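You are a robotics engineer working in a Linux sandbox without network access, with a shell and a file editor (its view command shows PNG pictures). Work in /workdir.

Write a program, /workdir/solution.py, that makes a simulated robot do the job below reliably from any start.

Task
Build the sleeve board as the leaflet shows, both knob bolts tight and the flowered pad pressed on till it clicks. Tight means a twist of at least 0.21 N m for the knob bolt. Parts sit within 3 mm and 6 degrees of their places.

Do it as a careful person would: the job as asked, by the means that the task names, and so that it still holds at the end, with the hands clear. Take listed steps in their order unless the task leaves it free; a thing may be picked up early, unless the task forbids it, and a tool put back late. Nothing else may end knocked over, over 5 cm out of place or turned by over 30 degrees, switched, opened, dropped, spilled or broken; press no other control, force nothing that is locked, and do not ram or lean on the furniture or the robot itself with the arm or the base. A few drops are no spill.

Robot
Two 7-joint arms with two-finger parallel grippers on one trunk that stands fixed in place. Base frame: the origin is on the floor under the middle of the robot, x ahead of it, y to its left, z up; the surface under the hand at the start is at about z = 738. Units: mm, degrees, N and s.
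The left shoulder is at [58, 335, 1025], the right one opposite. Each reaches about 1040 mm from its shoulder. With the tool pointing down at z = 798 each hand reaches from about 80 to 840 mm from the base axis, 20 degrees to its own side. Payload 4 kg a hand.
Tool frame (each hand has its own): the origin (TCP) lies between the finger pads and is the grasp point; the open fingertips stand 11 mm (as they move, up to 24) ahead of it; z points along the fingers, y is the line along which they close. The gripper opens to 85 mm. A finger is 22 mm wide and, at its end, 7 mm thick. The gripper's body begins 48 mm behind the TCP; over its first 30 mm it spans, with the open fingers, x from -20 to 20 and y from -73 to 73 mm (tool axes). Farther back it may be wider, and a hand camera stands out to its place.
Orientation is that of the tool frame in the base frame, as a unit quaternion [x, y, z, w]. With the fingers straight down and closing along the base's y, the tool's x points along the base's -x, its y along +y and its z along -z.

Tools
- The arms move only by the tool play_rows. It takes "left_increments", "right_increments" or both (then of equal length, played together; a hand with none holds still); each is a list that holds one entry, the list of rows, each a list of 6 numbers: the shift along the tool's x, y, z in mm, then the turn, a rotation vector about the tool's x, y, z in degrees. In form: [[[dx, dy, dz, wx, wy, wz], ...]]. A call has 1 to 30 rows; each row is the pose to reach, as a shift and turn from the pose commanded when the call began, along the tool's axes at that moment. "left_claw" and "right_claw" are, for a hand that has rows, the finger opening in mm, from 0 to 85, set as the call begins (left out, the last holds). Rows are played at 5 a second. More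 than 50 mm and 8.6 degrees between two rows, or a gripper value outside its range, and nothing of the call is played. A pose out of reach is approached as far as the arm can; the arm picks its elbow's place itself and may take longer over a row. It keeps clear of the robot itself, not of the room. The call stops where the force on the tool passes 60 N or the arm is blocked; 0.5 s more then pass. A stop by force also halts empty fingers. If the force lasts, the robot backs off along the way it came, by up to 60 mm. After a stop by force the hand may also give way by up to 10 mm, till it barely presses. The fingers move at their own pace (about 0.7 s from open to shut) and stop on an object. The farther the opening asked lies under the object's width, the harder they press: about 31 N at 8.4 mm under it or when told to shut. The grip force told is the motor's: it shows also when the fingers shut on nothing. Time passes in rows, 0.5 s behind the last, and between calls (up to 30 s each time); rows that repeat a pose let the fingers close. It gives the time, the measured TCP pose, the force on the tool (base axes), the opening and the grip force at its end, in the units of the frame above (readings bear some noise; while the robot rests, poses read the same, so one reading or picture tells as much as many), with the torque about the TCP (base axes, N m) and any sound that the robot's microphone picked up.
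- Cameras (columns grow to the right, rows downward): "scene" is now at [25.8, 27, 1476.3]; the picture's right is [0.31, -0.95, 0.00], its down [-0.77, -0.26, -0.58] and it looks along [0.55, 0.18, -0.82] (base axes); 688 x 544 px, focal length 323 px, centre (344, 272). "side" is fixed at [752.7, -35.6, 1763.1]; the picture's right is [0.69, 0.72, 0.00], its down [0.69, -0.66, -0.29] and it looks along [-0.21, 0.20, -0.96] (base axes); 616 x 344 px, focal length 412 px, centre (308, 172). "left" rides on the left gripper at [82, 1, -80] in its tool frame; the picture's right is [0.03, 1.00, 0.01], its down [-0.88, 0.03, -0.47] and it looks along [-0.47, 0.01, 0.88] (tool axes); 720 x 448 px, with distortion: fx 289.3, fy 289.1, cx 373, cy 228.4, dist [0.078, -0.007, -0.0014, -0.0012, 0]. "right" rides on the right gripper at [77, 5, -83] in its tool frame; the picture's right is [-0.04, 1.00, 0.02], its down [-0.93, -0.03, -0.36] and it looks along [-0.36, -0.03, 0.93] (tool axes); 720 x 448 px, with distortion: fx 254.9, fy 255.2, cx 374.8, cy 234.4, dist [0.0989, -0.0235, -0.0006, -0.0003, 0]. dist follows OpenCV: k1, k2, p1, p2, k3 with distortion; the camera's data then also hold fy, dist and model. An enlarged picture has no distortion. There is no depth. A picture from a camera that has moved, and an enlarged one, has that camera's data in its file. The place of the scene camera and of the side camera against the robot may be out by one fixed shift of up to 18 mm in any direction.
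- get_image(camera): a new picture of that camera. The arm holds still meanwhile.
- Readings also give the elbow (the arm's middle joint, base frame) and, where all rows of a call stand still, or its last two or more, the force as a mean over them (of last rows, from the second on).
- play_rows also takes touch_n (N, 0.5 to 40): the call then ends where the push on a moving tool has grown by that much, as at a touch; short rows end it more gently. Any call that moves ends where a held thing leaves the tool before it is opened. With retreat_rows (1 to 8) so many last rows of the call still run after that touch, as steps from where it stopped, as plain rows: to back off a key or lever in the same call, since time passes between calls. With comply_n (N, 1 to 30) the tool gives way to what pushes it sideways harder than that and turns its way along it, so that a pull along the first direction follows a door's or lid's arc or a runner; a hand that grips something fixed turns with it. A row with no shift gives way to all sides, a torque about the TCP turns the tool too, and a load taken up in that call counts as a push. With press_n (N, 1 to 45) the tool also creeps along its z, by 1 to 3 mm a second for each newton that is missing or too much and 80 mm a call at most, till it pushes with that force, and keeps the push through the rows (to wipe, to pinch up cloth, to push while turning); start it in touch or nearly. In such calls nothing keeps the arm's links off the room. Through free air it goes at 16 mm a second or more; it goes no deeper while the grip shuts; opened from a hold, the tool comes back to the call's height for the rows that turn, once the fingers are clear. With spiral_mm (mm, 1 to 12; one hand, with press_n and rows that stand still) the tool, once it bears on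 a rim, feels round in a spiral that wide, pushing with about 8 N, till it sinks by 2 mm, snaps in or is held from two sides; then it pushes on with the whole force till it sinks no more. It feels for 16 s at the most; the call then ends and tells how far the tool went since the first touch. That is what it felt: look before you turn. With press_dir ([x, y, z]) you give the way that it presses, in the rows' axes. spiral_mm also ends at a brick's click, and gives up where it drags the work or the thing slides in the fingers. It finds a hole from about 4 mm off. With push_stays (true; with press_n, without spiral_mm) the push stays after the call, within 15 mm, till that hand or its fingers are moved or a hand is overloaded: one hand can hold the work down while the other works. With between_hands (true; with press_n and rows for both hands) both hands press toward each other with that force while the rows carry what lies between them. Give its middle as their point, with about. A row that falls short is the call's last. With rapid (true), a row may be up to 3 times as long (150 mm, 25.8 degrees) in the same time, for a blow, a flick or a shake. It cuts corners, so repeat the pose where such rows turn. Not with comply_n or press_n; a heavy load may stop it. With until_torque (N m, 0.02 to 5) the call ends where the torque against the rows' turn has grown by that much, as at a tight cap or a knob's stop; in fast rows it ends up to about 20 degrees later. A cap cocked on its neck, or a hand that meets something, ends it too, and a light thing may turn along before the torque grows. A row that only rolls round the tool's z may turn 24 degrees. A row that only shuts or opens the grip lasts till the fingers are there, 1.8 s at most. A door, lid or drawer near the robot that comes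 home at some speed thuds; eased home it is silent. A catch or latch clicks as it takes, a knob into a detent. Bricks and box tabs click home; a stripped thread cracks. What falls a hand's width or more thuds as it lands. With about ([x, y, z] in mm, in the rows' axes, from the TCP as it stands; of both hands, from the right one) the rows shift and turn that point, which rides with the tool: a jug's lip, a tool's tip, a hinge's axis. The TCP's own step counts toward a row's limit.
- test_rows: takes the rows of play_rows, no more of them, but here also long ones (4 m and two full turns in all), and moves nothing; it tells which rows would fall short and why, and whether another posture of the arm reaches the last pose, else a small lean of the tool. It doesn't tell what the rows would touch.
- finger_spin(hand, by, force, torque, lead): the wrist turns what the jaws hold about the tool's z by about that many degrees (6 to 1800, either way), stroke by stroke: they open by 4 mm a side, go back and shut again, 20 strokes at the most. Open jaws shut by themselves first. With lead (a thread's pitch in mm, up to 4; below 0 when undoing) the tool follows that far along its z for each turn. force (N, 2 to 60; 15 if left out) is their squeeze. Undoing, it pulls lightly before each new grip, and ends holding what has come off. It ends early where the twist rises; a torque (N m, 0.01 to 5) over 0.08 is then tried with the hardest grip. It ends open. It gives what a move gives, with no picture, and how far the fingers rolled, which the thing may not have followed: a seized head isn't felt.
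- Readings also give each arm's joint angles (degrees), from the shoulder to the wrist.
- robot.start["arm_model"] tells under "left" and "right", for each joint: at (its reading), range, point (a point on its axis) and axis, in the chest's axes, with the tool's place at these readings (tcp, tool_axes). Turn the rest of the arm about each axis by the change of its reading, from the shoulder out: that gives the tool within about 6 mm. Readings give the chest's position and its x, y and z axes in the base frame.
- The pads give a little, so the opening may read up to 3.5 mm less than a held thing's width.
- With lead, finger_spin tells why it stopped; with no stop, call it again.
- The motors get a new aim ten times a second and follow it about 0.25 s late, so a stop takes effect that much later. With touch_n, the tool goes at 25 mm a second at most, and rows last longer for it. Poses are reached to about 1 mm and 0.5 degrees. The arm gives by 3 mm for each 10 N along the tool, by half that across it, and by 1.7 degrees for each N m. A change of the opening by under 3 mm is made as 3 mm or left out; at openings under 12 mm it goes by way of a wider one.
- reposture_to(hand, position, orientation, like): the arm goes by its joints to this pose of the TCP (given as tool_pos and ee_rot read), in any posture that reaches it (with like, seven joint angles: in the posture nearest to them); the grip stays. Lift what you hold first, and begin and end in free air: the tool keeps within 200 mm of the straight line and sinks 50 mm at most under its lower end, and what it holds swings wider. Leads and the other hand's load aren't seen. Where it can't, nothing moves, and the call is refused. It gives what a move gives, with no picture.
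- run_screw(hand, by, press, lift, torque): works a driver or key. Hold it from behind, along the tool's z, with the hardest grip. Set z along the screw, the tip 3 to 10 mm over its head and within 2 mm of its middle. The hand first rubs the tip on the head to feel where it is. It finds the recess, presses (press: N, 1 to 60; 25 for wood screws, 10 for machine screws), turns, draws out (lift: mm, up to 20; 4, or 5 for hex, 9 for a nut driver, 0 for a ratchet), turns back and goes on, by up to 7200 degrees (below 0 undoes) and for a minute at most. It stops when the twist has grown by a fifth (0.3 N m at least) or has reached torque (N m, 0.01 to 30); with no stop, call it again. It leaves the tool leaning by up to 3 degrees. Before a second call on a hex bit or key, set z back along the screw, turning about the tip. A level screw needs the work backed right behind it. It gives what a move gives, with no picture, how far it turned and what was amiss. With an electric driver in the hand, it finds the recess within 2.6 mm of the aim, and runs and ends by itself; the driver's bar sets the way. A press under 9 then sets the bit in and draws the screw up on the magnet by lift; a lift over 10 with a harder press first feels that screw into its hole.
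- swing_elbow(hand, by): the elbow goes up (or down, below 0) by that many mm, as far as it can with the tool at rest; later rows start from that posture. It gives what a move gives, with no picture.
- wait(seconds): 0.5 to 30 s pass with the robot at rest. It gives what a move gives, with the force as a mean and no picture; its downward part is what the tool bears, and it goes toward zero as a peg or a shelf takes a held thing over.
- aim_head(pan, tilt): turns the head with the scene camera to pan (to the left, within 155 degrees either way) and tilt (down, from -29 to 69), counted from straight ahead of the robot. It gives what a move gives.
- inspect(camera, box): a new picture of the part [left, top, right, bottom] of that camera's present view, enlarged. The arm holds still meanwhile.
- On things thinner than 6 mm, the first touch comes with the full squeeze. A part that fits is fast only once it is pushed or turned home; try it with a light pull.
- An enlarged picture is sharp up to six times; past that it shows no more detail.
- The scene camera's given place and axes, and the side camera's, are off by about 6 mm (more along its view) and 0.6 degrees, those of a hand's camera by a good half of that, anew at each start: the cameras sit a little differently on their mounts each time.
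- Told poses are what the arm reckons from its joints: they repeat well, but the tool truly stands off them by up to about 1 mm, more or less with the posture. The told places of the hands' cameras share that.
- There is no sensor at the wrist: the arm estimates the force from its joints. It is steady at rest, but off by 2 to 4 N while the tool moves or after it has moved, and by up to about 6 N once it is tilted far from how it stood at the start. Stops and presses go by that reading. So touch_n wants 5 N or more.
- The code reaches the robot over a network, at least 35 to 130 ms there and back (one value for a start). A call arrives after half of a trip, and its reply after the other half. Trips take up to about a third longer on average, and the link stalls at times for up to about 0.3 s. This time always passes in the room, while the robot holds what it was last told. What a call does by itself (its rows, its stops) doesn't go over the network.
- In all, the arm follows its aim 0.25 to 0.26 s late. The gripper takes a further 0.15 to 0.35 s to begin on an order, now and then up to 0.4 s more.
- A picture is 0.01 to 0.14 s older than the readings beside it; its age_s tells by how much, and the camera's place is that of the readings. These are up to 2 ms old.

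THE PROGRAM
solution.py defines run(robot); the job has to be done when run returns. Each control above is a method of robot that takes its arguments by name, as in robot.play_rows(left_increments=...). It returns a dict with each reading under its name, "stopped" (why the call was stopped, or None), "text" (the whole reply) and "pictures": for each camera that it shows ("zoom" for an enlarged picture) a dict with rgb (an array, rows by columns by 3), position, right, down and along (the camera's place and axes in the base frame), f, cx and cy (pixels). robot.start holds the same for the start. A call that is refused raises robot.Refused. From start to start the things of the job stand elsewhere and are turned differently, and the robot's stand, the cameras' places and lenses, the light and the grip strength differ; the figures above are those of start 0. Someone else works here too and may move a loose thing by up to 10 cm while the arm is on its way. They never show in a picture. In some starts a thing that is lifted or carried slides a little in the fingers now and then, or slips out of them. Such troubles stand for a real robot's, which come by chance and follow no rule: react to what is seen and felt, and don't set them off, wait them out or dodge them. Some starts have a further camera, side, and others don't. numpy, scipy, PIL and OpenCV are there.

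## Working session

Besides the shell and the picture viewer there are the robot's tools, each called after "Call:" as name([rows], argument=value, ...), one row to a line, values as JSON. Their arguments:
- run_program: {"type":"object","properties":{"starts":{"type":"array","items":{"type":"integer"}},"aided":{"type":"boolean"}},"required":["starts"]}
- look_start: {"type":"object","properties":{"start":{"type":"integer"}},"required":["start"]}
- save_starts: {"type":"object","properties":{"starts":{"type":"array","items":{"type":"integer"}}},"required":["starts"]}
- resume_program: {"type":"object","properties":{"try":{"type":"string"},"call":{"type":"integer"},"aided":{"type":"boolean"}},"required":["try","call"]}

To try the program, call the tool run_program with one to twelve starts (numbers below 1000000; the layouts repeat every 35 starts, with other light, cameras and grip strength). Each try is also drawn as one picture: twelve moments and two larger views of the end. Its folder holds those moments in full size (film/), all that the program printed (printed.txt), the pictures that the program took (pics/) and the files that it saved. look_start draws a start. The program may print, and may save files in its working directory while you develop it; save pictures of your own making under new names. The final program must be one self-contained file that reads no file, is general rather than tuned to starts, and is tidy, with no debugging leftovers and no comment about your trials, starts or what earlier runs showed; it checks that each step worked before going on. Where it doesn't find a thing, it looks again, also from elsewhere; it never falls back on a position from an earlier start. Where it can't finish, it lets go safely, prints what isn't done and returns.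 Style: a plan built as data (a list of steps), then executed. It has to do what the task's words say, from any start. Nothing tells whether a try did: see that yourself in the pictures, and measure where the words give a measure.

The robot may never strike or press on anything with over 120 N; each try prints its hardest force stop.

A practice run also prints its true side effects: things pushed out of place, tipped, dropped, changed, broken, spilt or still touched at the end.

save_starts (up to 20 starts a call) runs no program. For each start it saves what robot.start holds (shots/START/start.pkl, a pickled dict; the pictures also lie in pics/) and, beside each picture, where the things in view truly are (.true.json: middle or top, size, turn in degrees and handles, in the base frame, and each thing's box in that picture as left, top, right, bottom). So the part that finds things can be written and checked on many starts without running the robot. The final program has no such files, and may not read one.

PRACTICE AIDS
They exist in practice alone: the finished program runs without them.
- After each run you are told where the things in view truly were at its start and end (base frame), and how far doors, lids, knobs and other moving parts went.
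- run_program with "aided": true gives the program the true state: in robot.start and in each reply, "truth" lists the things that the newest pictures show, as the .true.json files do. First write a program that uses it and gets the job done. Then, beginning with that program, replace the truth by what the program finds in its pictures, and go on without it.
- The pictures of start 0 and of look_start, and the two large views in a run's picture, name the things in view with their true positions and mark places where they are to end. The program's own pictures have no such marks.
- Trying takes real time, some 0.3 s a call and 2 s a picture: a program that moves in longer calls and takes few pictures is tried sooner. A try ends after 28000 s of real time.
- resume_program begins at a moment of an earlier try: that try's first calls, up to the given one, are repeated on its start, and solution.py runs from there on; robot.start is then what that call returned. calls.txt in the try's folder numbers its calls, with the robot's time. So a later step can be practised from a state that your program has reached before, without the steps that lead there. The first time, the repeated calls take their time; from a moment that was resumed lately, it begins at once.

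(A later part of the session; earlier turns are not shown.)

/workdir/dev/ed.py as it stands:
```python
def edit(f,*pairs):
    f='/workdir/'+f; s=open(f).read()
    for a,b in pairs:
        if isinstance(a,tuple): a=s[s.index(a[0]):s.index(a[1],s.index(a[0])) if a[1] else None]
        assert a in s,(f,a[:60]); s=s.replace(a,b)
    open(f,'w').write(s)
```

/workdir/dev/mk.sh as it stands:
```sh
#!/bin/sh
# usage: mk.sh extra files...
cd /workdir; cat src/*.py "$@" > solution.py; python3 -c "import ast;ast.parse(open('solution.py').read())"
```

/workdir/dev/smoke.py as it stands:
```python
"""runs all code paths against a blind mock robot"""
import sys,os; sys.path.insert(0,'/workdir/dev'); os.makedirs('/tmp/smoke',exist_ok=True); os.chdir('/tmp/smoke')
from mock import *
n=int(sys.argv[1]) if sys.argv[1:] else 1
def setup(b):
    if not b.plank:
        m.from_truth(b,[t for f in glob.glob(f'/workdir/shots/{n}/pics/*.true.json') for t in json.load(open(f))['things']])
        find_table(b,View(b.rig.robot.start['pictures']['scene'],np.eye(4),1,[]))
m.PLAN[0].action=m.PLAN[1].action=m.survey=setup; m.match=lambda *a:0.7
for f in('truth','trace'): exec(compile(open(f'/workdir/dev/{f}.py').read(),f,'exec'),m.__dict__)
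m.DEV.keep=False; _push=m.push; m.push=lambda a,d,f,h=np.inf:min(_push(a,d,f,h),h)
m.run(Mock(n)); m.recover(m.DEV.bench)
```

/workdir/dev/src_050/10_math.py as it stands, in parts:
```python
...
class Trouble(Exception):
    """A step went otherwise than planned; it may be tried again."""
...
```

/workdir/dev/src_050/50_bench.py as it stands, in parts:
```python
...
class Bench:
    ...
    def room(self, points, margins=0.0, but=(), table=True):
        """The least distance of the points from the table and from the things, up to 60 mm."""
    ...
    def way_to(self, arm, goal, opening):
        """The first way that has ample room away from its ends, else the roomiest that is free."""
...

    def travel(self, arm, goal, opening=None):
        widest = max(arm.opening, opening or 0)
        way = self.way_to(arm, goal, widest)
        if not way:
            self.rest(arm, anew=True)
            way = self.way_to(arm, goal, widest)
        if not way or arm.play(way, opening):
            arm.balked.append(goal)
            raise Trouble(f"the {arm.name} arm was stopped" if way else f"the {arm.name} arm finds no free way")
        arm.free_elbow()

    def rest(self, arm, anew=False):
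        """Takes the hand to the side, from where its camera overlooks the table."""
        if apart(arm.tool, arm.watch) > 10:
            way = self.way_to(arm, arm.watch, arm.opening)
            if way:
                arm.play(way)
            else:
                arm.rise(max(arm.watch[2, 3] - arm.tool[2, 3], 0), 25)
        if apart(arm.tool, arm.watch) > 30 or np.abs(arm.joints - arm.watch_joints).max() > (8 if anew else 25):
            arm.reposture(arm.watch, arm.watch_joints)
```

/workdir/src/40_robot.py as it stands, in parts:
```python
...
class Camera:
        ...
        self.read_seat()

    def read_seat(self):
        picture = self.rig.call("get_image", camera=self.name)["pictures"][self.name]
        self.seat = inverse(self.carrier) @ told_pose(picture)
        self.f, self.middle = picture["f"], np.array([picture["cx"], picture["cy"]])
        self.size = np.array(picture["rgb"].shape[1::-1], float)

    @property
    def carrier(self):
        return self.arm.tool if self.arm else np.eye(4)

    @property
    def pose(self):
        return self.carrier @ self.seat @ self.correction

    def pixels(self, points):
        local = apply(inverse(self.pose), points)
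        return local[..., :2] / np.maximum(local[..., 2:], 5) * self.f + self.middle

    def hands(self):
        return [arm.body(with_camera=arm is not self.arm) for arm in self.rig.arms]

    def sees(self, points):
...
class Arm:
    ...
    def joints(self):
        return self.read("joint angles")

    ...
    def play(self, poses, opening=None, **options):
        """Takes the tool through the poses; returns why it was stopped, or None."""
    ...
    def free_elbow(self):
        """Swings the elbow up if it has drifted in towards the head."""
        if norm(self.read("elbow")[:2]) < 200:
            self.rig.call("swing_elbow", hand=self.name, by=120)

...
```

```bash
cd /workdir && cat > /tmp/e.py <<'EOF'
from ed import edit
edit('src/50_bench.py',
(('''    def travel(self, arm, goal, opening=None):
''','''    def rest(self, arm, anew=False):
'''),
'''    def travel(self, arm, goal, opening=None):
        """Takes the hand to the goal; anew from its resting posture if there is no way, or one that flips the wrist."""
        for anew in (False, True):
            if anew:
                self.rest(arm, anew)
            way = self.way_to(arm, goal, max(arm.opening, opening or 0))
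            if way and arm.play(way, opening):
                break
            if way and (anew or arm.held or not arm.flipped):
                arm.free_elbow()
                return
        arm.balked.append(goal)
        raise Trouble(f"the {arm.name} arm was stopped" if way else f"the {arm.name} arm finds no free way")

'''))
edit('src/40_robot.py',
('''    @property
    def force(self):
''','''    @property
    def flipped(self):
        """Whether the wrist has passed its straight position and turned over, which leaves it little room."""
        return abs(self.joints[4]) > 110

    @property
    def force(self):
'''))
EOF
dev/py /tmp/e.py; awk 'length>120' src/*.py; cat dev/res2.py; python3 dev/res2.py '059_start225/state0567_10*=execute(b,PLAN[10:12])'; grep -B6 -A8 'TROUBLE' runs/059_start230/log.txt | cut -c1-250
```

```text
"""usage: res2.py 'RUN/stateglob=statement' ... -> solution.py for several resumes"""
import sys,pickle,base64,os,glob,re
L=[]
for a in sys.argv[1:]:
    g,code=a.split('=',1); p=sorted(glob.glob('/workdir/runs/'+g))[0]; d=pickle.load(open(p,'rb'))
    if isinstance(d,tuple): d=d[1]
    L.append((d,code)); print(p.split('/')[-2],int(re.search(r'\d{4}',os.path.basename(p))[0]),code)
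open('/tmp/st.py','w').write('''
import base64
STS=pickle.loads(base64.b64decode(%r))
def run(robot):
    d,code=min(STS,key=lambda x:abs(x[0]['rig']['clock']-robot.start['clock'])+sum(norm(np.subtract(x[0]['rig'][k],robot.start[k])) for k in ('left_tool_pos','right_tool_pos')))
    b=Bench(Rig(robot)); restore(b,d); print(code)
    try: exec(code,globals(),dict(b=b))
    except Exception as e: print('CRASH',repr(e)); P('CRASH',traceback.format_exc())
'''%base64.b64encode(pickle.dumps(L)))
os.system('/workdir/dev/mk.sh dev/truth.py dev/trace.py dev/restore.py dev/drop.py /tmp/st.py')
059_start225 567 execute(b,PLAN[10:12])
[730] STEP 13 press the pad on till it clicks cpu 197
[735]   locate pad[634.5 263.  742.2] y-88.5 t0.1  m0.86 0.89 0.97 0.72
[735]   locate pad[634.5 263.  742.2] y-88.5 t0.1  m0.86 0.89 0.97 0.72
[737]   ! play_rows ["stopped in row 7 (left hand): the force on the tool changed by as much as was asked; the commanded pose now lies on the row's line, as far along as the tool got"]
[738]   ! play_rows ["stopped in row 2 (left hand): the force on the tool changed by as much as was asked; the commanded pose now lies on the row's line, as far along as the tool got"]
[739]   ! play_rows ["stopped in row 2 (left hand): the force on the tool changed by as much as was asked; the commanded pose now lies on the row's line, as far along as the tool got"]
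[739] TROUBLE the fingers met something on their way to the pad | snap_on bring fetch pick 69.5 57.6
[739] RECOVER
[762] stock stand[ 698.5 -187.5  753.3] y-98.5 t0.1 pad[647.4 326.5 742.1] y-89.0 t0.1 | lacking [] 0
[762] STEP 13 press the pad on till it clicks cpu 203
[766]   locate pad[646.8 326.3 742.2] y-89.0 t0.1  m0.90 0.85 0.95 0.89
[766]   locate pad[646.8 326.3 742.2] y-89.0 t0.1  m0.90 0.85 0.95 0.89
[771] picked pad left cost 1.2 lean 15 open 52.4 of 51.0 F 39.2 
[776]   measure_grip pad[743.7 125.8 862. ] y-95.4 t1.1  m0.80 0.65 0.86 0.87
[776]    grip change [-0.41 -0.7  -0.1 ] [ 1.   -0.03 -0.45] plank [-0.62 -0.64  0.  ] open 52.4
```

Call:
resume_program(try="059_start225", call=567)

```text
start 225: the program ran to its end; ended at 1002 s after 164 calls; force stops 0; side effects: none; picture: runs/060_start225/film.png
truly, at the start (base frame, mm): base plank middle [500.0, -12.0, 757.0], turned -102.0 degrees; riser block middle [373.0, 34.0, 777.0], turned -115.0 degrees; tapered board middle [674.0, 52.0, 760.0], turned 76.0 degrees; dowel middle [405.0, -205.0, 767.0], turned -96.0 degrees; dowel middle [415.0, 297.0, 784.0], turned 162.0 degrees; dowel middle [404.0, 391.0, 784.0], turned 159.0 degrees; dowel middle [401.0, -114.0, 767.0], turned -8.0 degrees; washer middle [484.0, -262.0, 790.0], turned -124.0 degrees; washer middle [465.0, -326.0, 790.0], turned 78.0 degrees; flowered pad middle [394.0, 280.0, 757.0], turned 80.0 degrees; knob bolt middle [628.0, -344.0, 758.0], turned -106.0 degrees; knob bolt middle [358.0, -308.0, 758.0], turned -158.0 degrees; hardware stand middle [475.0, -294.0, 771.0], turned -106.0 degrees; leaflet middle [877.0, -80.0, 885.0], turned -95.0 degrees
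truly, at the end (base frame, mm): base plank middle [501.0, -12.0, 757.0], turned -102.0 degrees; riser block middle [516.0, 65.0, 794.0], turned -102.0 degrees; tapered board middle [500.0, -12.0, 834.0], turned -102.0 degrees; dowel middle [505.0, 11.0, 816.0], turned -96.0 degrees; dowel middle [505.0, 11.0, 771.0], turned 161.0 degrees; dowel middle [524.0, 99.0, 771.0], turned 149.0 degrees; dowel middle [524.0, 99.0, 816.0], turned -9.0 degrees; washer middle [518.0, 71.0, 839.0], turned -130.0 degrees; washer middle [529.0, 128.0, 839.0], turned 106.0 degrees; flowered pad middle [394.0, 280.0, 757.0], turned 80.0 degrees; knob bolt middle [529.0, 127.0, 811.0], turned -138.0 degrees; knob bolt middle [518.0, 72.0, 811.0], turned -110.0 degrees; hardware stand middle [475.0, -294.0, 771.0], turned -106.0 degrees; leaflet middle [877.0, -80.0, 885.0], turned -95.0 degrees
execute(b,PLAN[10:12])
```

```bash
cd /workdir; grep -E 'TROUBLE|picked|NOWAY' runs/060_start225/log.txt | cut -c1-200; dev/mk.sh && timeout 560 python3 dev/smoke.py 1 2>&1 | tail -3; grep -c CRASH /tmp/smoke/log.txt; dev/mk.sh dev/truth.py dev/trace.py; cp -r src dev/src_061
```

```text
[16] picked bolt right cost 0.5 lean 30 open 28.4 of 27.6 F 34.4 
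[96] picked bolt right cost 0.8 lean 8 open 15.6 of 15.2 F 35.3 {'makeshift': True}
[113] picked bolt left cost 0.1 lean 50 open 27.9 of 27.6 F 34.7 
The sleeve board is built.
0
```

Call:
run_program(starts=[234,235,236,237,238,239,240,241,242,243,244,250])

```text
start 234: the program ran to its end; ended at 1457 s after 828 calls; force stops 0; side effects: none; picture: runs/061_start234/film.png
truly, at the start (base frame, mm): base plank middle [500.0, 161.0, 752.0], turned -102.0 degrees; riser block middle [393.0, 173.0, 772.0], turned 77.0 degrees; tapered board middle [638.0, 362.0, 755.0], turned 100.0 degrees; dowel middle [398.0, 15.0, 762.0], turned 136.0 degrees; dowel middle [386.0, -132.0, 762.0], turned 141.0 degrees; dowel middle [381.0, 478.0, 779.0], turned -175.0 degrees; dowel middle [447.0, -257.0, 762.0], turned -68.0 degrees; washer middle [579.0, -149.0, 784.0], turned 68.0 degrees; washer middle [572.0, -214.0, 784.0], turned 65.0 degrees; flowered pad middle [434.0, 461.0, 752.0], turned 150.0 degrees; knob bolt middle [353.0, -207.0, 753.0], turned -164.0 degrees; knob bolt middle [632.0, 54.0, 753.0], turned -114.0 degrees; hardware stand middle [576.0, -182.0, 766.0], turned -96.0 degrees
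truly, at the end (base frame, mm): base plank middle [498.0, 161.0, 752.0], turned -102.0 degrees; riser block middle [515.0, 236.0, 788.0], turned -102.0 degrees; tapered board middle [499.0, 161.0, 827.0], turned -102.0 degrees; dowel middle [522.0, 269.0, 810.0], turned 152.0 degrees; dowel middle [503.0, 184.0, 766.0], turned 126.0 degrees; dowel middle [522.0, 269.0, 766.0], turned 170.0 degrees; washer middle [528.0, 297.0, 832.0], turned 66.0 degrees; washer middle [516.0, 243.0, 832.0], turned 66.0 degrees; flowered pad middle [487.0, 107.0, 839.0], turned -102.0 degrees; knob bolt middle [528.0, 297.0, 799.0], turned -167.0 degrees; knob bolt middle [516.0, 243.0, 799.0], turned -146.0 degrees
The sleeve board is built.

start 235: the program ran to its end; ended at 1323 s after 770 calls; force stops 0; side effects: none; picture: runs/061_start235/film.png
truly, at the start (base frame, mm): base plank middle [490.0, 180.0, 755.0], turned -72.0 degrees; riser block middle [437.0, 422.0, 775.0], turned 35.0 degrees; tapered board middle [397.0, 74.0, 758.0], turned -75.0 degrees; dowel middle [473.0, 212.0, 783.0], turned 56.0 degrees; dowel middle [679.0, -35.0, 765.0], turned 174.0 degrees; dowel middle [550.0, -45.0, 765.0], turned 143.0 degrees; dowel middle [691.0, -197.0, 765.0], turned -99.0 degrees; washer middle [549.0, -129.0, 788.0], turned -119.0 degrees; washer middle [533.0, -196.0, 788.0], turned 94.0 degrees; flowered pad middle [650.0, 234.0, 755.0], turned 100.0 degrees; knob bolt middle [404.0, -134.0, 755.0], turned -92.0 degrees; knob bolt middle [670.0, -278.0, 755.0], turned -79.0 degrees; hardware stand middle [541.0, -162.0, 769.0], turned -103.0 degrees; leaflet middle [853.0, 237.0, 887.0], turned -77.0 degrees
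truly, at the end (base frame, mm): base plank middle [490.0, 182.0, 755.0], turned -72.0 degrees; riser block middle [465.0, 258.0, 793.0], turned -71.0 degrees; tapered board middle [491.0, 182.0, 834.0], turned -71.0 degrees; dowel middle [453.0, 293.0, 769.0], turned 60.0 degrees; dowel middle [453.0, 293.0, 815.0], turned 179.0 degrees; dowel middle [482.0, 205.0, 769.0], turned 156.0 degrees; dowel middle [483.0, 205.0, 815.0], turned -69.0 degrees; washer middle [444.0, 321.0, 839.0], turned -146.0 degrees; washer middle [463.0, 265.0, 839.0], turned 94.0 degrees; flowered pad middle [509.0, 126.0, 846.0], turned -72.0 degrees; knob bolt middle [444.0, 321.0, 804.0], turned -141.0 degrees; knob bolt middle [462.0, 265.0, 804.0], turned -114.0 degrees
The sleeve board is built.

start 236: the program ran to its end; ended at 1587 s after 859 calls; force stops 0; side effects: none; picture: runs/061_start236/film.png
truly, at the start (base frame, mm): base plank middle [501.0, 100.0, 745.0], turned -105.0 degrees; riser block middle [515.0, 400.0, 765.0], turned 48.0 degrees; tapered board middle [697.0, 128.0, 748.0], turned -97.0 degrees; dowel middle [568.0, -248.0, 756.0], turned 19.0 degrees; dowel middle [465.0, -71.0, 773.0], turned 128.0 degrees; dowel middle [540.0, -314.0, 756.0], turned 145.0 degrees; dowel middle [556.0, -275.0, 756.0], turned -146.0 degrees; washer middle [417.0, -223.0, 778.0], turned 94.0 degrees; washer middle [410.0, -289.0, 778.0], turned -92.0 degrees; flowered pad middle [367.0, 63.0, 745.0], turned 82.0 degrees; knob bolt middle [625.0, 41.0, 753.0], turned -173.0 degrees; knob bolt middle [440.0, -139.0, 746.0], turned 169.0 degrees; hardware stand middle [414.0, -256.0, 760.0], turned -96.0 degrees; leaflet middle [873.0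, -5.0, 874.0], turned -106.0 degrees
truly, at the end (base frame, mm): base plank middle [500.0, 99.0, 745.0], turned -104.0 degrees; riser block middle [520.0, 176.0, 783.0], turned -104.0 degrees; tapered board middle [499.0, 99.0, 823.0], turned -104.0 degrees; dowel middle [506.0, 122.0, 805.0], turned 27.0 degrees; dowel middle [528.0, 210.0, 760.0], turned 128.0 degrees; dowel middle [506.0, 122.0, 760.0], turned -166.0 degrees; dowel middle [528.0, 211.0, 805.0], turned -25.0 degrees; washer middle [535.0, 239.0, 828.0], turned 95.0 degrees; washer middle [521.0, 183.0, 828.0], turned -61.0 degrees; flowered pad middle [485.0, 44.0, 836.0], turned -104.0 degrees; knob bolt middle [536.0, 238.0, 794.0], turned -114.0 degrees; knob bolt middle [521.0, 183.0, 794.0], turned -153.0 degrees
set the riser on the dowels: the riser is not where it was seen
The sleeve board is built.

start 237: the program ran to its end; ended at 1393 s after 778 calls; force stops 0; side effects: none; picture: runs/061_start237/film.png
truly, at the start (base frame, mm): base plank middle [532.0, 138.0, 744.0], turned -103.0 degrees; riser block middle [601.0, 445.0, 764.0], turned -14.0 degrees; tapered board middle [694.0, 141.0, 746.0], turned -102.0 degrees; dowel middle [462.0, 156.0, 754.0], turned 50.0 degrees; dowel middle [513.0, -327.0, 754.0], turned -91.0 degrees; dowel middle [552.0, -249.0, 754.0], turned -60.0 degrees; dowel middle [359.0, -42.0, 772.0], turned -105.0 degrees; washer middle [488.0, -139.0, 777.0], turned -106.0 degrees; washer middle [465.0, -202.0, 777.0], turned 54.0 degrees; flowered pad middle [370.0, 54.0, 744.0], turned -91.0 degrees; knob bolt middle [346.0, -173.0, 744.0], turned -116.0 degrees; knob bolt middle [637.0, -154.0, 744.0], turned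 55.0 degrees; hardware stand middle [476.0, -170.0, 758.0], turned -109.0 degrees
truly, at the end (base frame, mm): base plank middle [533.0, 138.0, 744.0], turned -103.0 degrees; riser block middle [550.0, 216.0, 781.0], turned -103.0 degrees; tapered board middle [532.0, 138.0, 822.0], turned -103.0 degrees; dowel middle [538.0, 161.0, 758.0], turned 42.0 degrees; dowel middle [537.0, 161.0, 803.0], turned -57.0 degrees; dowel middle [558.0, 251.0, 803.0], turned -60.0 degrees; dowel middle [558.0, 251.0, 758.0], turned -106.0 degrees; washer middle [564.0, 280.0, 827.0], turned -106.0 degrees; washer middle [551.0, 223.0, 827.0], turned 55.0 degrees; flowered pad middle [519.0, 82.0, 834.0], turned -103.0 degrees; knob bolt middle [552.0, 223.0, 793.0], turned -147.0 degrees; knob bolt middle [564.0, 279.0, 793.0], turned 176.0 degrees
The sleeve board is built.

start 238: the program ran to its end; ended at 1572 s after 857 calls; force stops 0; side effects: none; picture: runs/061_start238/film.png
truly, at the start (base frame, mm): base plank middle [626.0, 13.0, 744.0], turned -65.0 degrees; riser block middle [467.0, 120.0, 764.0], turned -85.0 degrees; tapered board middle [717.0, 82.0, 747.0], turned -71.0 degrees; dowel middle [469.0, 324.0, 771.0], turned 174.0 degrees; dowel middle [807.0, -261.0, 754.0], turned -123.0 degrees; dowel middle [790.0, -162.0, 754.0], turned -23.0 degrees; washer middle [618.0, -277.0, 776.0], turned -41.0 degrees; washer middle [654.0, -331.0, 776.0], turned -67.0 degrees; flowered pad middle [518.0, 321.0, 744.0], turned 24.0 degrees; knob bolt middle [501.0, -79.0, 745.0], turned 177.0 degrees; knob bolt middle [535.0, -151.0, 745.0], turned -175.0 degrees; hardware stand middle [636.0, -303.0, 758.0], turned -57.0 degrees
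truly, at the end (base frame, mm): base plank middle [624.0, 16.0, 744.0], turned -66.0 degrees; riser block middle [591.0, 87.0, 781.0], turned -65.0 degrees; tapered board middle [624.0, 17.0, 820.0], turned -65.0 degrees; dowel middle [577.0, 118.0, 758.0], turned 161.0 degrees; dowel middle [577.0, 119.0, 803.0], turned -135.0 degrees; dowel middle [615.0, 38.0, 758.0], turned -21.0 degrees; washer middle [590.0, 93.0, 825.0], turned -40.0 degrees; washer middle [566.0, 144.0, 825.0], turned -24.0 degrees; flowered pad middle [648.0, -34.0, 832.0], turned -65.0 degrees; knob bolt middle [589.0, 93.0, 791.0], turned 64.0 degrees; knob bolt middle [566.0, 144.0, 791.0], turned -168.0 degrees
The sleeve board is built.

start 239: the program ran to its end; ended at 1914 s after 940 calls; force stops 0; side effects: none; picture: runs/061_start239/film.png
truly, at the start (base frame, mm): base plank middle [620.0, 149.0, 743.0], turned -84.0 degrees; riser block middle [601.0, 495.0, 763.0], turned -118.0 degrees; tapered board middle [816.0, 245.0, 746.0], turned -98.0 degrees; dowel middle [680.0, 8.0, 771.0], turned -49.0 degrees; dowel middle [634.0, 127.0, 771.0], turned 73.0 degrees; dowel middle [801.0, -183.0, 753.0], turned 137.0 degrees; dowel middle [513.0, -164.0, 753.0], turned -84.0 degrees; washer middle [669.0, -124.0, 776.0], turned -91.0 degrees; washer middle [659.0, -191.0, 776.0], turned -121.0 degrees; flowered pad middle [517.0, 55.0, 743.0], turned -86.0 degrees; knob bolt middle [899.0, -61.0, 744.0], turned -106.0 degrees; knob bolt middle [737.0, -334.0, 743.0], turned 137.0 degrees; hardware stand middle [664.0, -157.0, 757.0], turned -98.0 degrees
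truly, at the end (base frame, mm): base plank middle [619.0, 149.0, 743.0], turned -83.0 degrees; riser block middle [610.0, 228.0, 780.0], turned -83.0 degrees; tapered board middle [621.0, 148.0, 821.0], turned -83.0 degrees; dowel middle [617.0, 172.0, 757.0], turned -38.0 degrees; dowel middle [606.0, 263.0, 757.0], turned 77.0 degrees; dowel middle [617.0, 172.0, 803.0], turned 116.0 degrees; dowel middle [606.0, 263.0, 803.0], turned -82.0 degrees; washer middle [603.0, 292.0, 826.0], turned -112.0 degrees; washer middle [610.0, 235.0, 826.0], turned -104.0 degrees; flowered pad middle [628.0, 91.0, 833.0], turned -83.0 degrees; knob bolt middle [609.0, 235.0, 792.0], turned 65.0 degrees; knob bolt middle [603.0, 293.0, 792.0], turned 108.0 degrees
press the first dowel into the plank: the dowel slipped out of the fingers
set the board on the dowels: the board slipped out of the fingers
The sleeve board is built.

start 240: the program ran to its end; ended at 1382 s after 805 calls; force stops 0; side effects: none; picture: runs/061_start240/film.png
truly, at the start (base frame, mm): base plank middle [627.0, 54.0, 754.0], turned -102.0 degrees; riser block middle [780.0, 267.0, 773.0], turned -102.0 degrees; tapered board middle [785.0, -242.0, 756.0], turned 83.0 degrees; dowel middle [799.0, -36.0, 764.0], turned 47.0 degrees; dowel middle [503.0, -90.0, 764.0], turned 32.0 degrees; dowel middle [680.0, -124.0, 764.0], turned -5.0 degrees; dowel middle [682.0, -43.0, 764.0], turned -5.0 degrees; washer middle [594.0, -197.0, 786.0], turned 60.0 degrees; washer middle [592.0, -261.0, 786.0], turned 87.0 degrees; flowered pad middle [489.0, 68.0, 754.0], turned -84.0 degrees; knob bolt middle [428.0, -173.0, 754.0], turned 104.0 degrees; knob bolt middle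 [446.0, -323.0, 754.0], turned 93.0 degrees; hardware stand middle [593.0, -229.0, 768.0], turned -93.0 degrees
truly, at the end (base frame, mm): base plank middle [627.0, 54.0, 754.0], turned -102.0 degrees; riser block middle [643.0, 129.0, 790.0], turned -102.0 degrees; tapered board middle [627.0, 54.0, 829.0], turned -102.0 degrees; dowel middle [632.0, 76.0, 811.0], turned 32.0 degrees; dowel middle [651.0, 163.0, 768.0], turned 36.0 degrees; dowel middle [651.0, 163.0, 811.0], turned -5.0 degrees; dowel middle [632.0, 77.0, 768.0], turned -5.0 degrees; washer middle [657.0, 190.0, 834.0], turned 63.0 degrees; washer middle [645.0, 135.0, 834.0], turned -160.0 degrees; flowered pad middle [615.0, -1.0, 841.0], turned -102.0 degrees; knob bolt middle [645.0, 136.0, 801.0], turned 157.0 degrees; knob bolt middle [657.0, 190.0, 801.0], turned 143.0 degrees
The sleeve board is built.

start 241: the program ran to its end; ended at 1710 s after 1228 calls; force stops 0; side effects: none; picture: runs/061_start241/film.png
truly, at the start (base frame, mm): base plank middle [459.0, 131.0, 745.0], turned -83.0 degrees; riser block middle [484.0, 443.0, 766.0], turned -49.0 degrees; tapered board middle [624.0, 92.0, 748.0], turned 86.0 degrees; dowel middle [464.0, -121.0, 756.0], turned -106.0 degrees; dowel middle [497.0, 36.0, 773.0], turned 124.0 degrees; dowel middle [471.0, -45.0, 773.0], turned 13.0 degrees; dowel middle [463.0, 4.0, 773.0], turned 128.0 degrees; washer middle [454.0, -201.0, 779.0], turned -96.0 degrees; washer middle [460.0, -269.0, 779.0], turned -93.0 degrees; flowered pad middle [295.0, 135.0, 745.0], turned -86.0 degrees; knob bolt middle [628.0, -165.0, 746.0], turned -103.0 degrees; knob bolt middle [333.0, -173.0, 746.0], turned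 -115.0 degrees; hardware stand middle [457.0, -235.0, 760.0], turned -85.0 degrees; leaflet middle [775.0, 208.0, 873.0], turned -90.0 degrees
truly, at the end (base frame, mm): base plank middle [458.0, 132.0, 745.0], turned -83.0 degrees; riser block middle [448.0, 212.0, 783.0], turned -83.0 degrees; tapered board middle [458.0, 133.0, 824.0], turned -83.0 degrees; dowel middle [455.0, 156.0, 805.0], turned -102.0 degrees; dowel middle [444.0, 248.0, 760.0], turned 117.0 degrees; washer middle [440.0, 277.0, 829.0], turned -92.0 degrees; washer middle [447.0, 219.0, 829.0], turned -78.0 degrees; flowered pad middle [465.0, 75.0, 836.0], turned -83.0 degrees; knob bolt middle [447.0, 219.0, 794.0], turned 36.0 degrees; knob bolt middle [440.0, 276.0, 794.0], turned 6.0 degrees
put the first knob bolt in: the bolt does not go in
put the first knob bolt in: the washer is not in its place
The sleeve board is built.

start 242: the program ran to its end; ended at 1507 s after 844 calls; force stops 0; side effects: none; picture: runs/061_start242/film.png
truly, at the start (base frame, mm): base plank middle [444.0, 137.0, 744.0], turned -83.0 degrees; riser block middle [607.0, 406.0, 764.0], turned -172.0 degrees; tapered board middle [566.0, 100.0, 747.0], turned -92.0 degrees; dowel middle [507.0, -301.0, 755.0], turned 78.0 degrees; dowel middle [484.0, 148.0, 772.0], turned -17.0 degrees; dowel middle [262.0, -20.0, 755.0], turned 116.0 degrees; dowel middle [396.0, -84.0, 755.0], turned -19.0 degrees; washer middle [416.0, -173.0, 777.0], turned 96.0 degrees; washer middle [399.0, -237.0, 777.0], turned 92.0 degrees; flowered pad middle [292.0, 183.0, 744.0], turned -93.0 degrees; knob bolt middle [260.0, -215.0, 745.0], turned 131.0 degrees; knob bolt middle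 [561.0, -143.0, 745.0], turned 104.0 degrees; hardware stand middle [407.0, -205.0, 759.0], turned -105.0 degrees; leaflet middle [792.0, 101.0, 862.0], turned -99.0 degrees
truly, at the end (base frame, mm): base plank middle [445.0, 138.0, 744.0], turned -84.0 degrees; riser block middle [436.0, 216.0, 782.0], turned -84.0 degrees; tapered board middle [444.0, 138.0, 822.0], turned -84.0 degrees; dowel middle [432.0, 252.0, 759.0], turned -21.0 degrees; washer middle [429.0, 281.0, 827.0], turned 96.0 degrees; washer middle [435.0, 223.0, 827.0], turned 92.0 degrees; flowered pad middle [450.0, 81.0, 834.0], turned -84.0 degrees; knob bolt middle [435.0, 223.0, 793.0], turned -132.0 degrees; knob bolt middle [429.0, 280.0, 793.0], turned -26.0 degrees
The sleeve board is built.

start 243: the program ran to its end; ended at 1536 s after 876 calls; force stops 0; side effects: none; picture: runs/061_start243/film.png
truly, at the start (base frame, mm): base plank middle [519.0, 66.0, 744.0], turned -82.0 degrees; riser block middle [497.0, 443.0, 764.0], turned 72.0 degrees; tapered board middle [641.0, 276.0, 746.0], turned -71.0 degrees; dowel middle [563.0, -63.0, 772.0], turned 137.0 degrees; dowel middle [338.0, 52.0, 754.0], turned -101.0 degrees; dowel middle [351.0, -71.0, 754.0], turned 161.0 degrees; dowel middle [453.0, -42.0, 754.0], turned -25.0 degrees; washer middle [466.0, -210.0, 778.0], turned 76.0 degrees; washer middle [467.0, -280.0, 778.0], turned -96.0 degrees; flowered pad middle [379.0, 93.0, 744.0], turned -74.0 degrees; knob bolt middle [686.0, -215.0, 744.0], turned -16.0 degrees; knob bolt middle [652.0, -70.0, 744.0], turned 126.0 degrees; hardware stand middle [466.0, -245.0, 758.0], turned -90.0 degrees; leaflet middle [879.0, 18.0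, 875.0], turned -96.0 degrees
truly, at the end (base frame, mm): base plank middle [519.0, 71.0, 744.0], turned -83.0 degrees; riser block middle [508.0, 153.0, 782.0], turned -82.0 degrees; tapered board middle [519.0, 72.0, 824.0], turned -82.0 degrees; dowel middle [503.0, 190.0, 758.0], turned 143.0 degrees; dowel middle [503.0, 189.0, 805.0], turned 168.0 degrees; dowel middle [515.0, 96.0, 758.0], turned -12.0 degrees; washer middle [499.0, 219.0, 829.0], turned 63.0 degrees; washer middle [508.0, 159.0, 829.0], turned -90.0 degrees; flowered pad middle [527.0, 13.0, 837.0], turned -82.0 degrees; knob bolt middle [500.0, 218.0, 794.0], turned 103.0 degrees; knob bolt middle [507.0, 160.0, 794.0], turned -92.0 degrees
set the riser on the dowels: the riser slipped out of the fingers
set the riser on the dowels: the riser slipped out of the fingers
The sleeve board is built.

start 244: the program ran to its end; ended at 1445 s after 821 calls; force stops 0; side effects: none; picture: runs/061_start244/film.png
truly, at the start (base frame, mm): base plank middle [585.0, -87.0, 755.0], turned -101.0 degrees; riser block middle [494.0, -43.0, 776.0], turned 73.0 degrees; tapered board middle [758.0, 13.0, 758.0], turned 84.0 degrees; dowel middle [614.0, -285.0, 766.0], turned 135.0 degrees; dowel middle [640.0, -493.0, 766.0], turned -119.0 degrees; dowel middle [475.0, -287.0, 766.0], turned -32.0 degrees; dowel middle [526.0, 258.0, 783.0], turned 5.0 degrees; washer middle [496.0, -381.0, 789.0], turned 68.0 degrees; washer middle [490.0, -449.0, 789.0], turned 100.0 degrees; flowered pad middle [572.0, 264.0, 755.0], turned -18.0 degrees; knob bolt middle [736.0, -432.0, 756.0], turned -28.0 degrees; knob bolt middle [509.0, -303.0, 756.0], turned 180.0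 degrees; hardware stand middle [493.0, -415.0, 770.0], turned -95.0 degrees
truly, at the end (base frame, mm): base plank middle [584.0, -85.0, 755.0], turned -101.0 degrees; riser block middle [599.0, -6.0, 793.0], turned -100.0 degrees; tapered board middle [584.0, -85.0, 834.0], turned -100.0 degrees; dowel middle [589.0, -62.0, 816.0], turned 124.0 degrees; dowel middle [606.0, 30.0, 816.0], turned 0.0 degrees; dowel middle [606.0, 30.0, 770.0], turned 6.0 degrees; flowered pad middle [573.0, -143.0, 847.0], turned -101.0 degrees; knob bolt middle [611.0, 59.0, 805.0], turned -106.0 degrees; knob bolt middle [600.0, 1.0, 805.0], turned -27.0 degrees; hardware stand middle [493.0, -415.0, 770.0], turned -95.0 degrees
The sleeve board is built.

start 250: the program ran to its end; ended at 2557 s after 1334 calls; force stops 0; side effects: none; picture: runs/061_start250/film.png
truly, at the start (base frame, mm): base plank middle [658.0, 72.0, 756.0], turned -100.0 degrees; riser block middle [759.0, 446.0, 777.0], turned 28.0 degrees; tapered board middle [798.0, 51.0, 759.0], turned 86.0 degrees; dowel middle [697.0, -128.0, 767.0], turned -172.0 degrees; dowel middle [610.0, -371.0, 767.0], turned -124.0 degrees; dowel middle [553.0, 79.0, 784.0], turned -62.0 degrees; dowel middle [552.0, 8.0, 784.0], turned -88.0 degrees; washer middle [637.0, -238.0, 790.0], turned 89.0 degrees; washer middle [622.0, -304.0, 790.0], turned 99.0 degrees; flowered pad middle [552.0, 118.0, 756.0], turned -94.0 degrees; knob bolt middle [469.0, -285.0, 757.0], turned 151.0 degrees; knob bolt middle [508.0, -115.0, 757.0], turned 66.0 degrees; hardware stand middle [630.0, -272.0, 771.0], turned -102.0 degrees
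truly, at the end (base frame, mm): base plank middle [658.0, 72.0, 756.0], turned -100.0 degrees; riser block middle [672.0, 153.0, 794.0], turned -99.0 degrees; tapered board middle [658.0, 73.0, 835.0], turned -100.0 degrees; dowel middle [678.0, 188.0, 817.0], turned -175.0 degrees; dowel middle [662.0, 97.0, 817.0], turned 10.0 degrees; dowel middle [678.0, 188.0, 771.0], turned -54.0 degrees; dowel middle [662.0, 96.0, 771.0], turned -88.0 degrees; washer middle [683.0, 217.0, 841.0], turned -158.0 degrees; washer middle [582.0, -15.0, 749.0], turned 52.0 degrees; flowered pad middle [552.0, 118.0, 756.0], turned -94.0 degrees; knob bolt middle [469.0, -285.0, 757.0], turned 151.0 degrees; knob bolt middle [508.0, -115.0, 757.0], turned 66.0 degrees
set the board on the dowels: the board slipped out of the fingers
lay the first washer on its hole: the washer slipped out of the fingers
lay the first washer on its hole: the washer slipped out of the fingers
lay the first washer on its hole: no hand reaches the washer to press on it
lay the first washer on its hole: no hand reaches the washer to press on it
lay the first washer on its hole: no hand reaches the washer to press on it
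lay the first washer on its hole: no hand reaches the washer to press on it
lay the second washer on its hole: no hand can take the washer as it lies
lay the second washer on its hole: no hand reaches the washer to press on it
lay the second washer on its hole: no hand reaches the washer to press on it
lay the second washer on its hole: no hand reaches the washer to press on it
lay the second washer on its hole: no hand reaches the washer to press on it
lay the second washer on its hole: no hand can take the washer as it lies
lay the second washer on its hole: no hand reaches the washer to press on it
Not done: lay the second washer on its hole; put the first knob bolt in; put the second knob bolt in; tighten both knob bolts; press the pad on till it clicks
```

```bash
cd /workdir; ls; ls runs | tail -30; wc -l src/*.py
```

```text
dev
pics
runs
shots
solution.py
src
start0
058_start217
058_start218
058_start219
058_start220
058_start221
059_start222
059_start223
059_start224
059_start225
059_start226
059_start227
059_start228
059_start229
059_start230
059_start231
059_start232
059_start233
060_start225
061_start234
061_start235
061_start236
061_start237
061_start238
061_start239
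061_start240
061_start241
061_start242
061_start243
061_start244
061_start250
   107 src/10_math.py
   209 src/20_shapes.py
   253 src/30_fit.py
   303 src/40_robot.py
   118 src/50_bench.py
   216 src/60_grasp.py
   403 src/70_survey.py
   230 src/72_calibrate.py
   131 src/78_measure.py
   153 src/80_handling.py
   344 src/90_job.py
  2467 total
```

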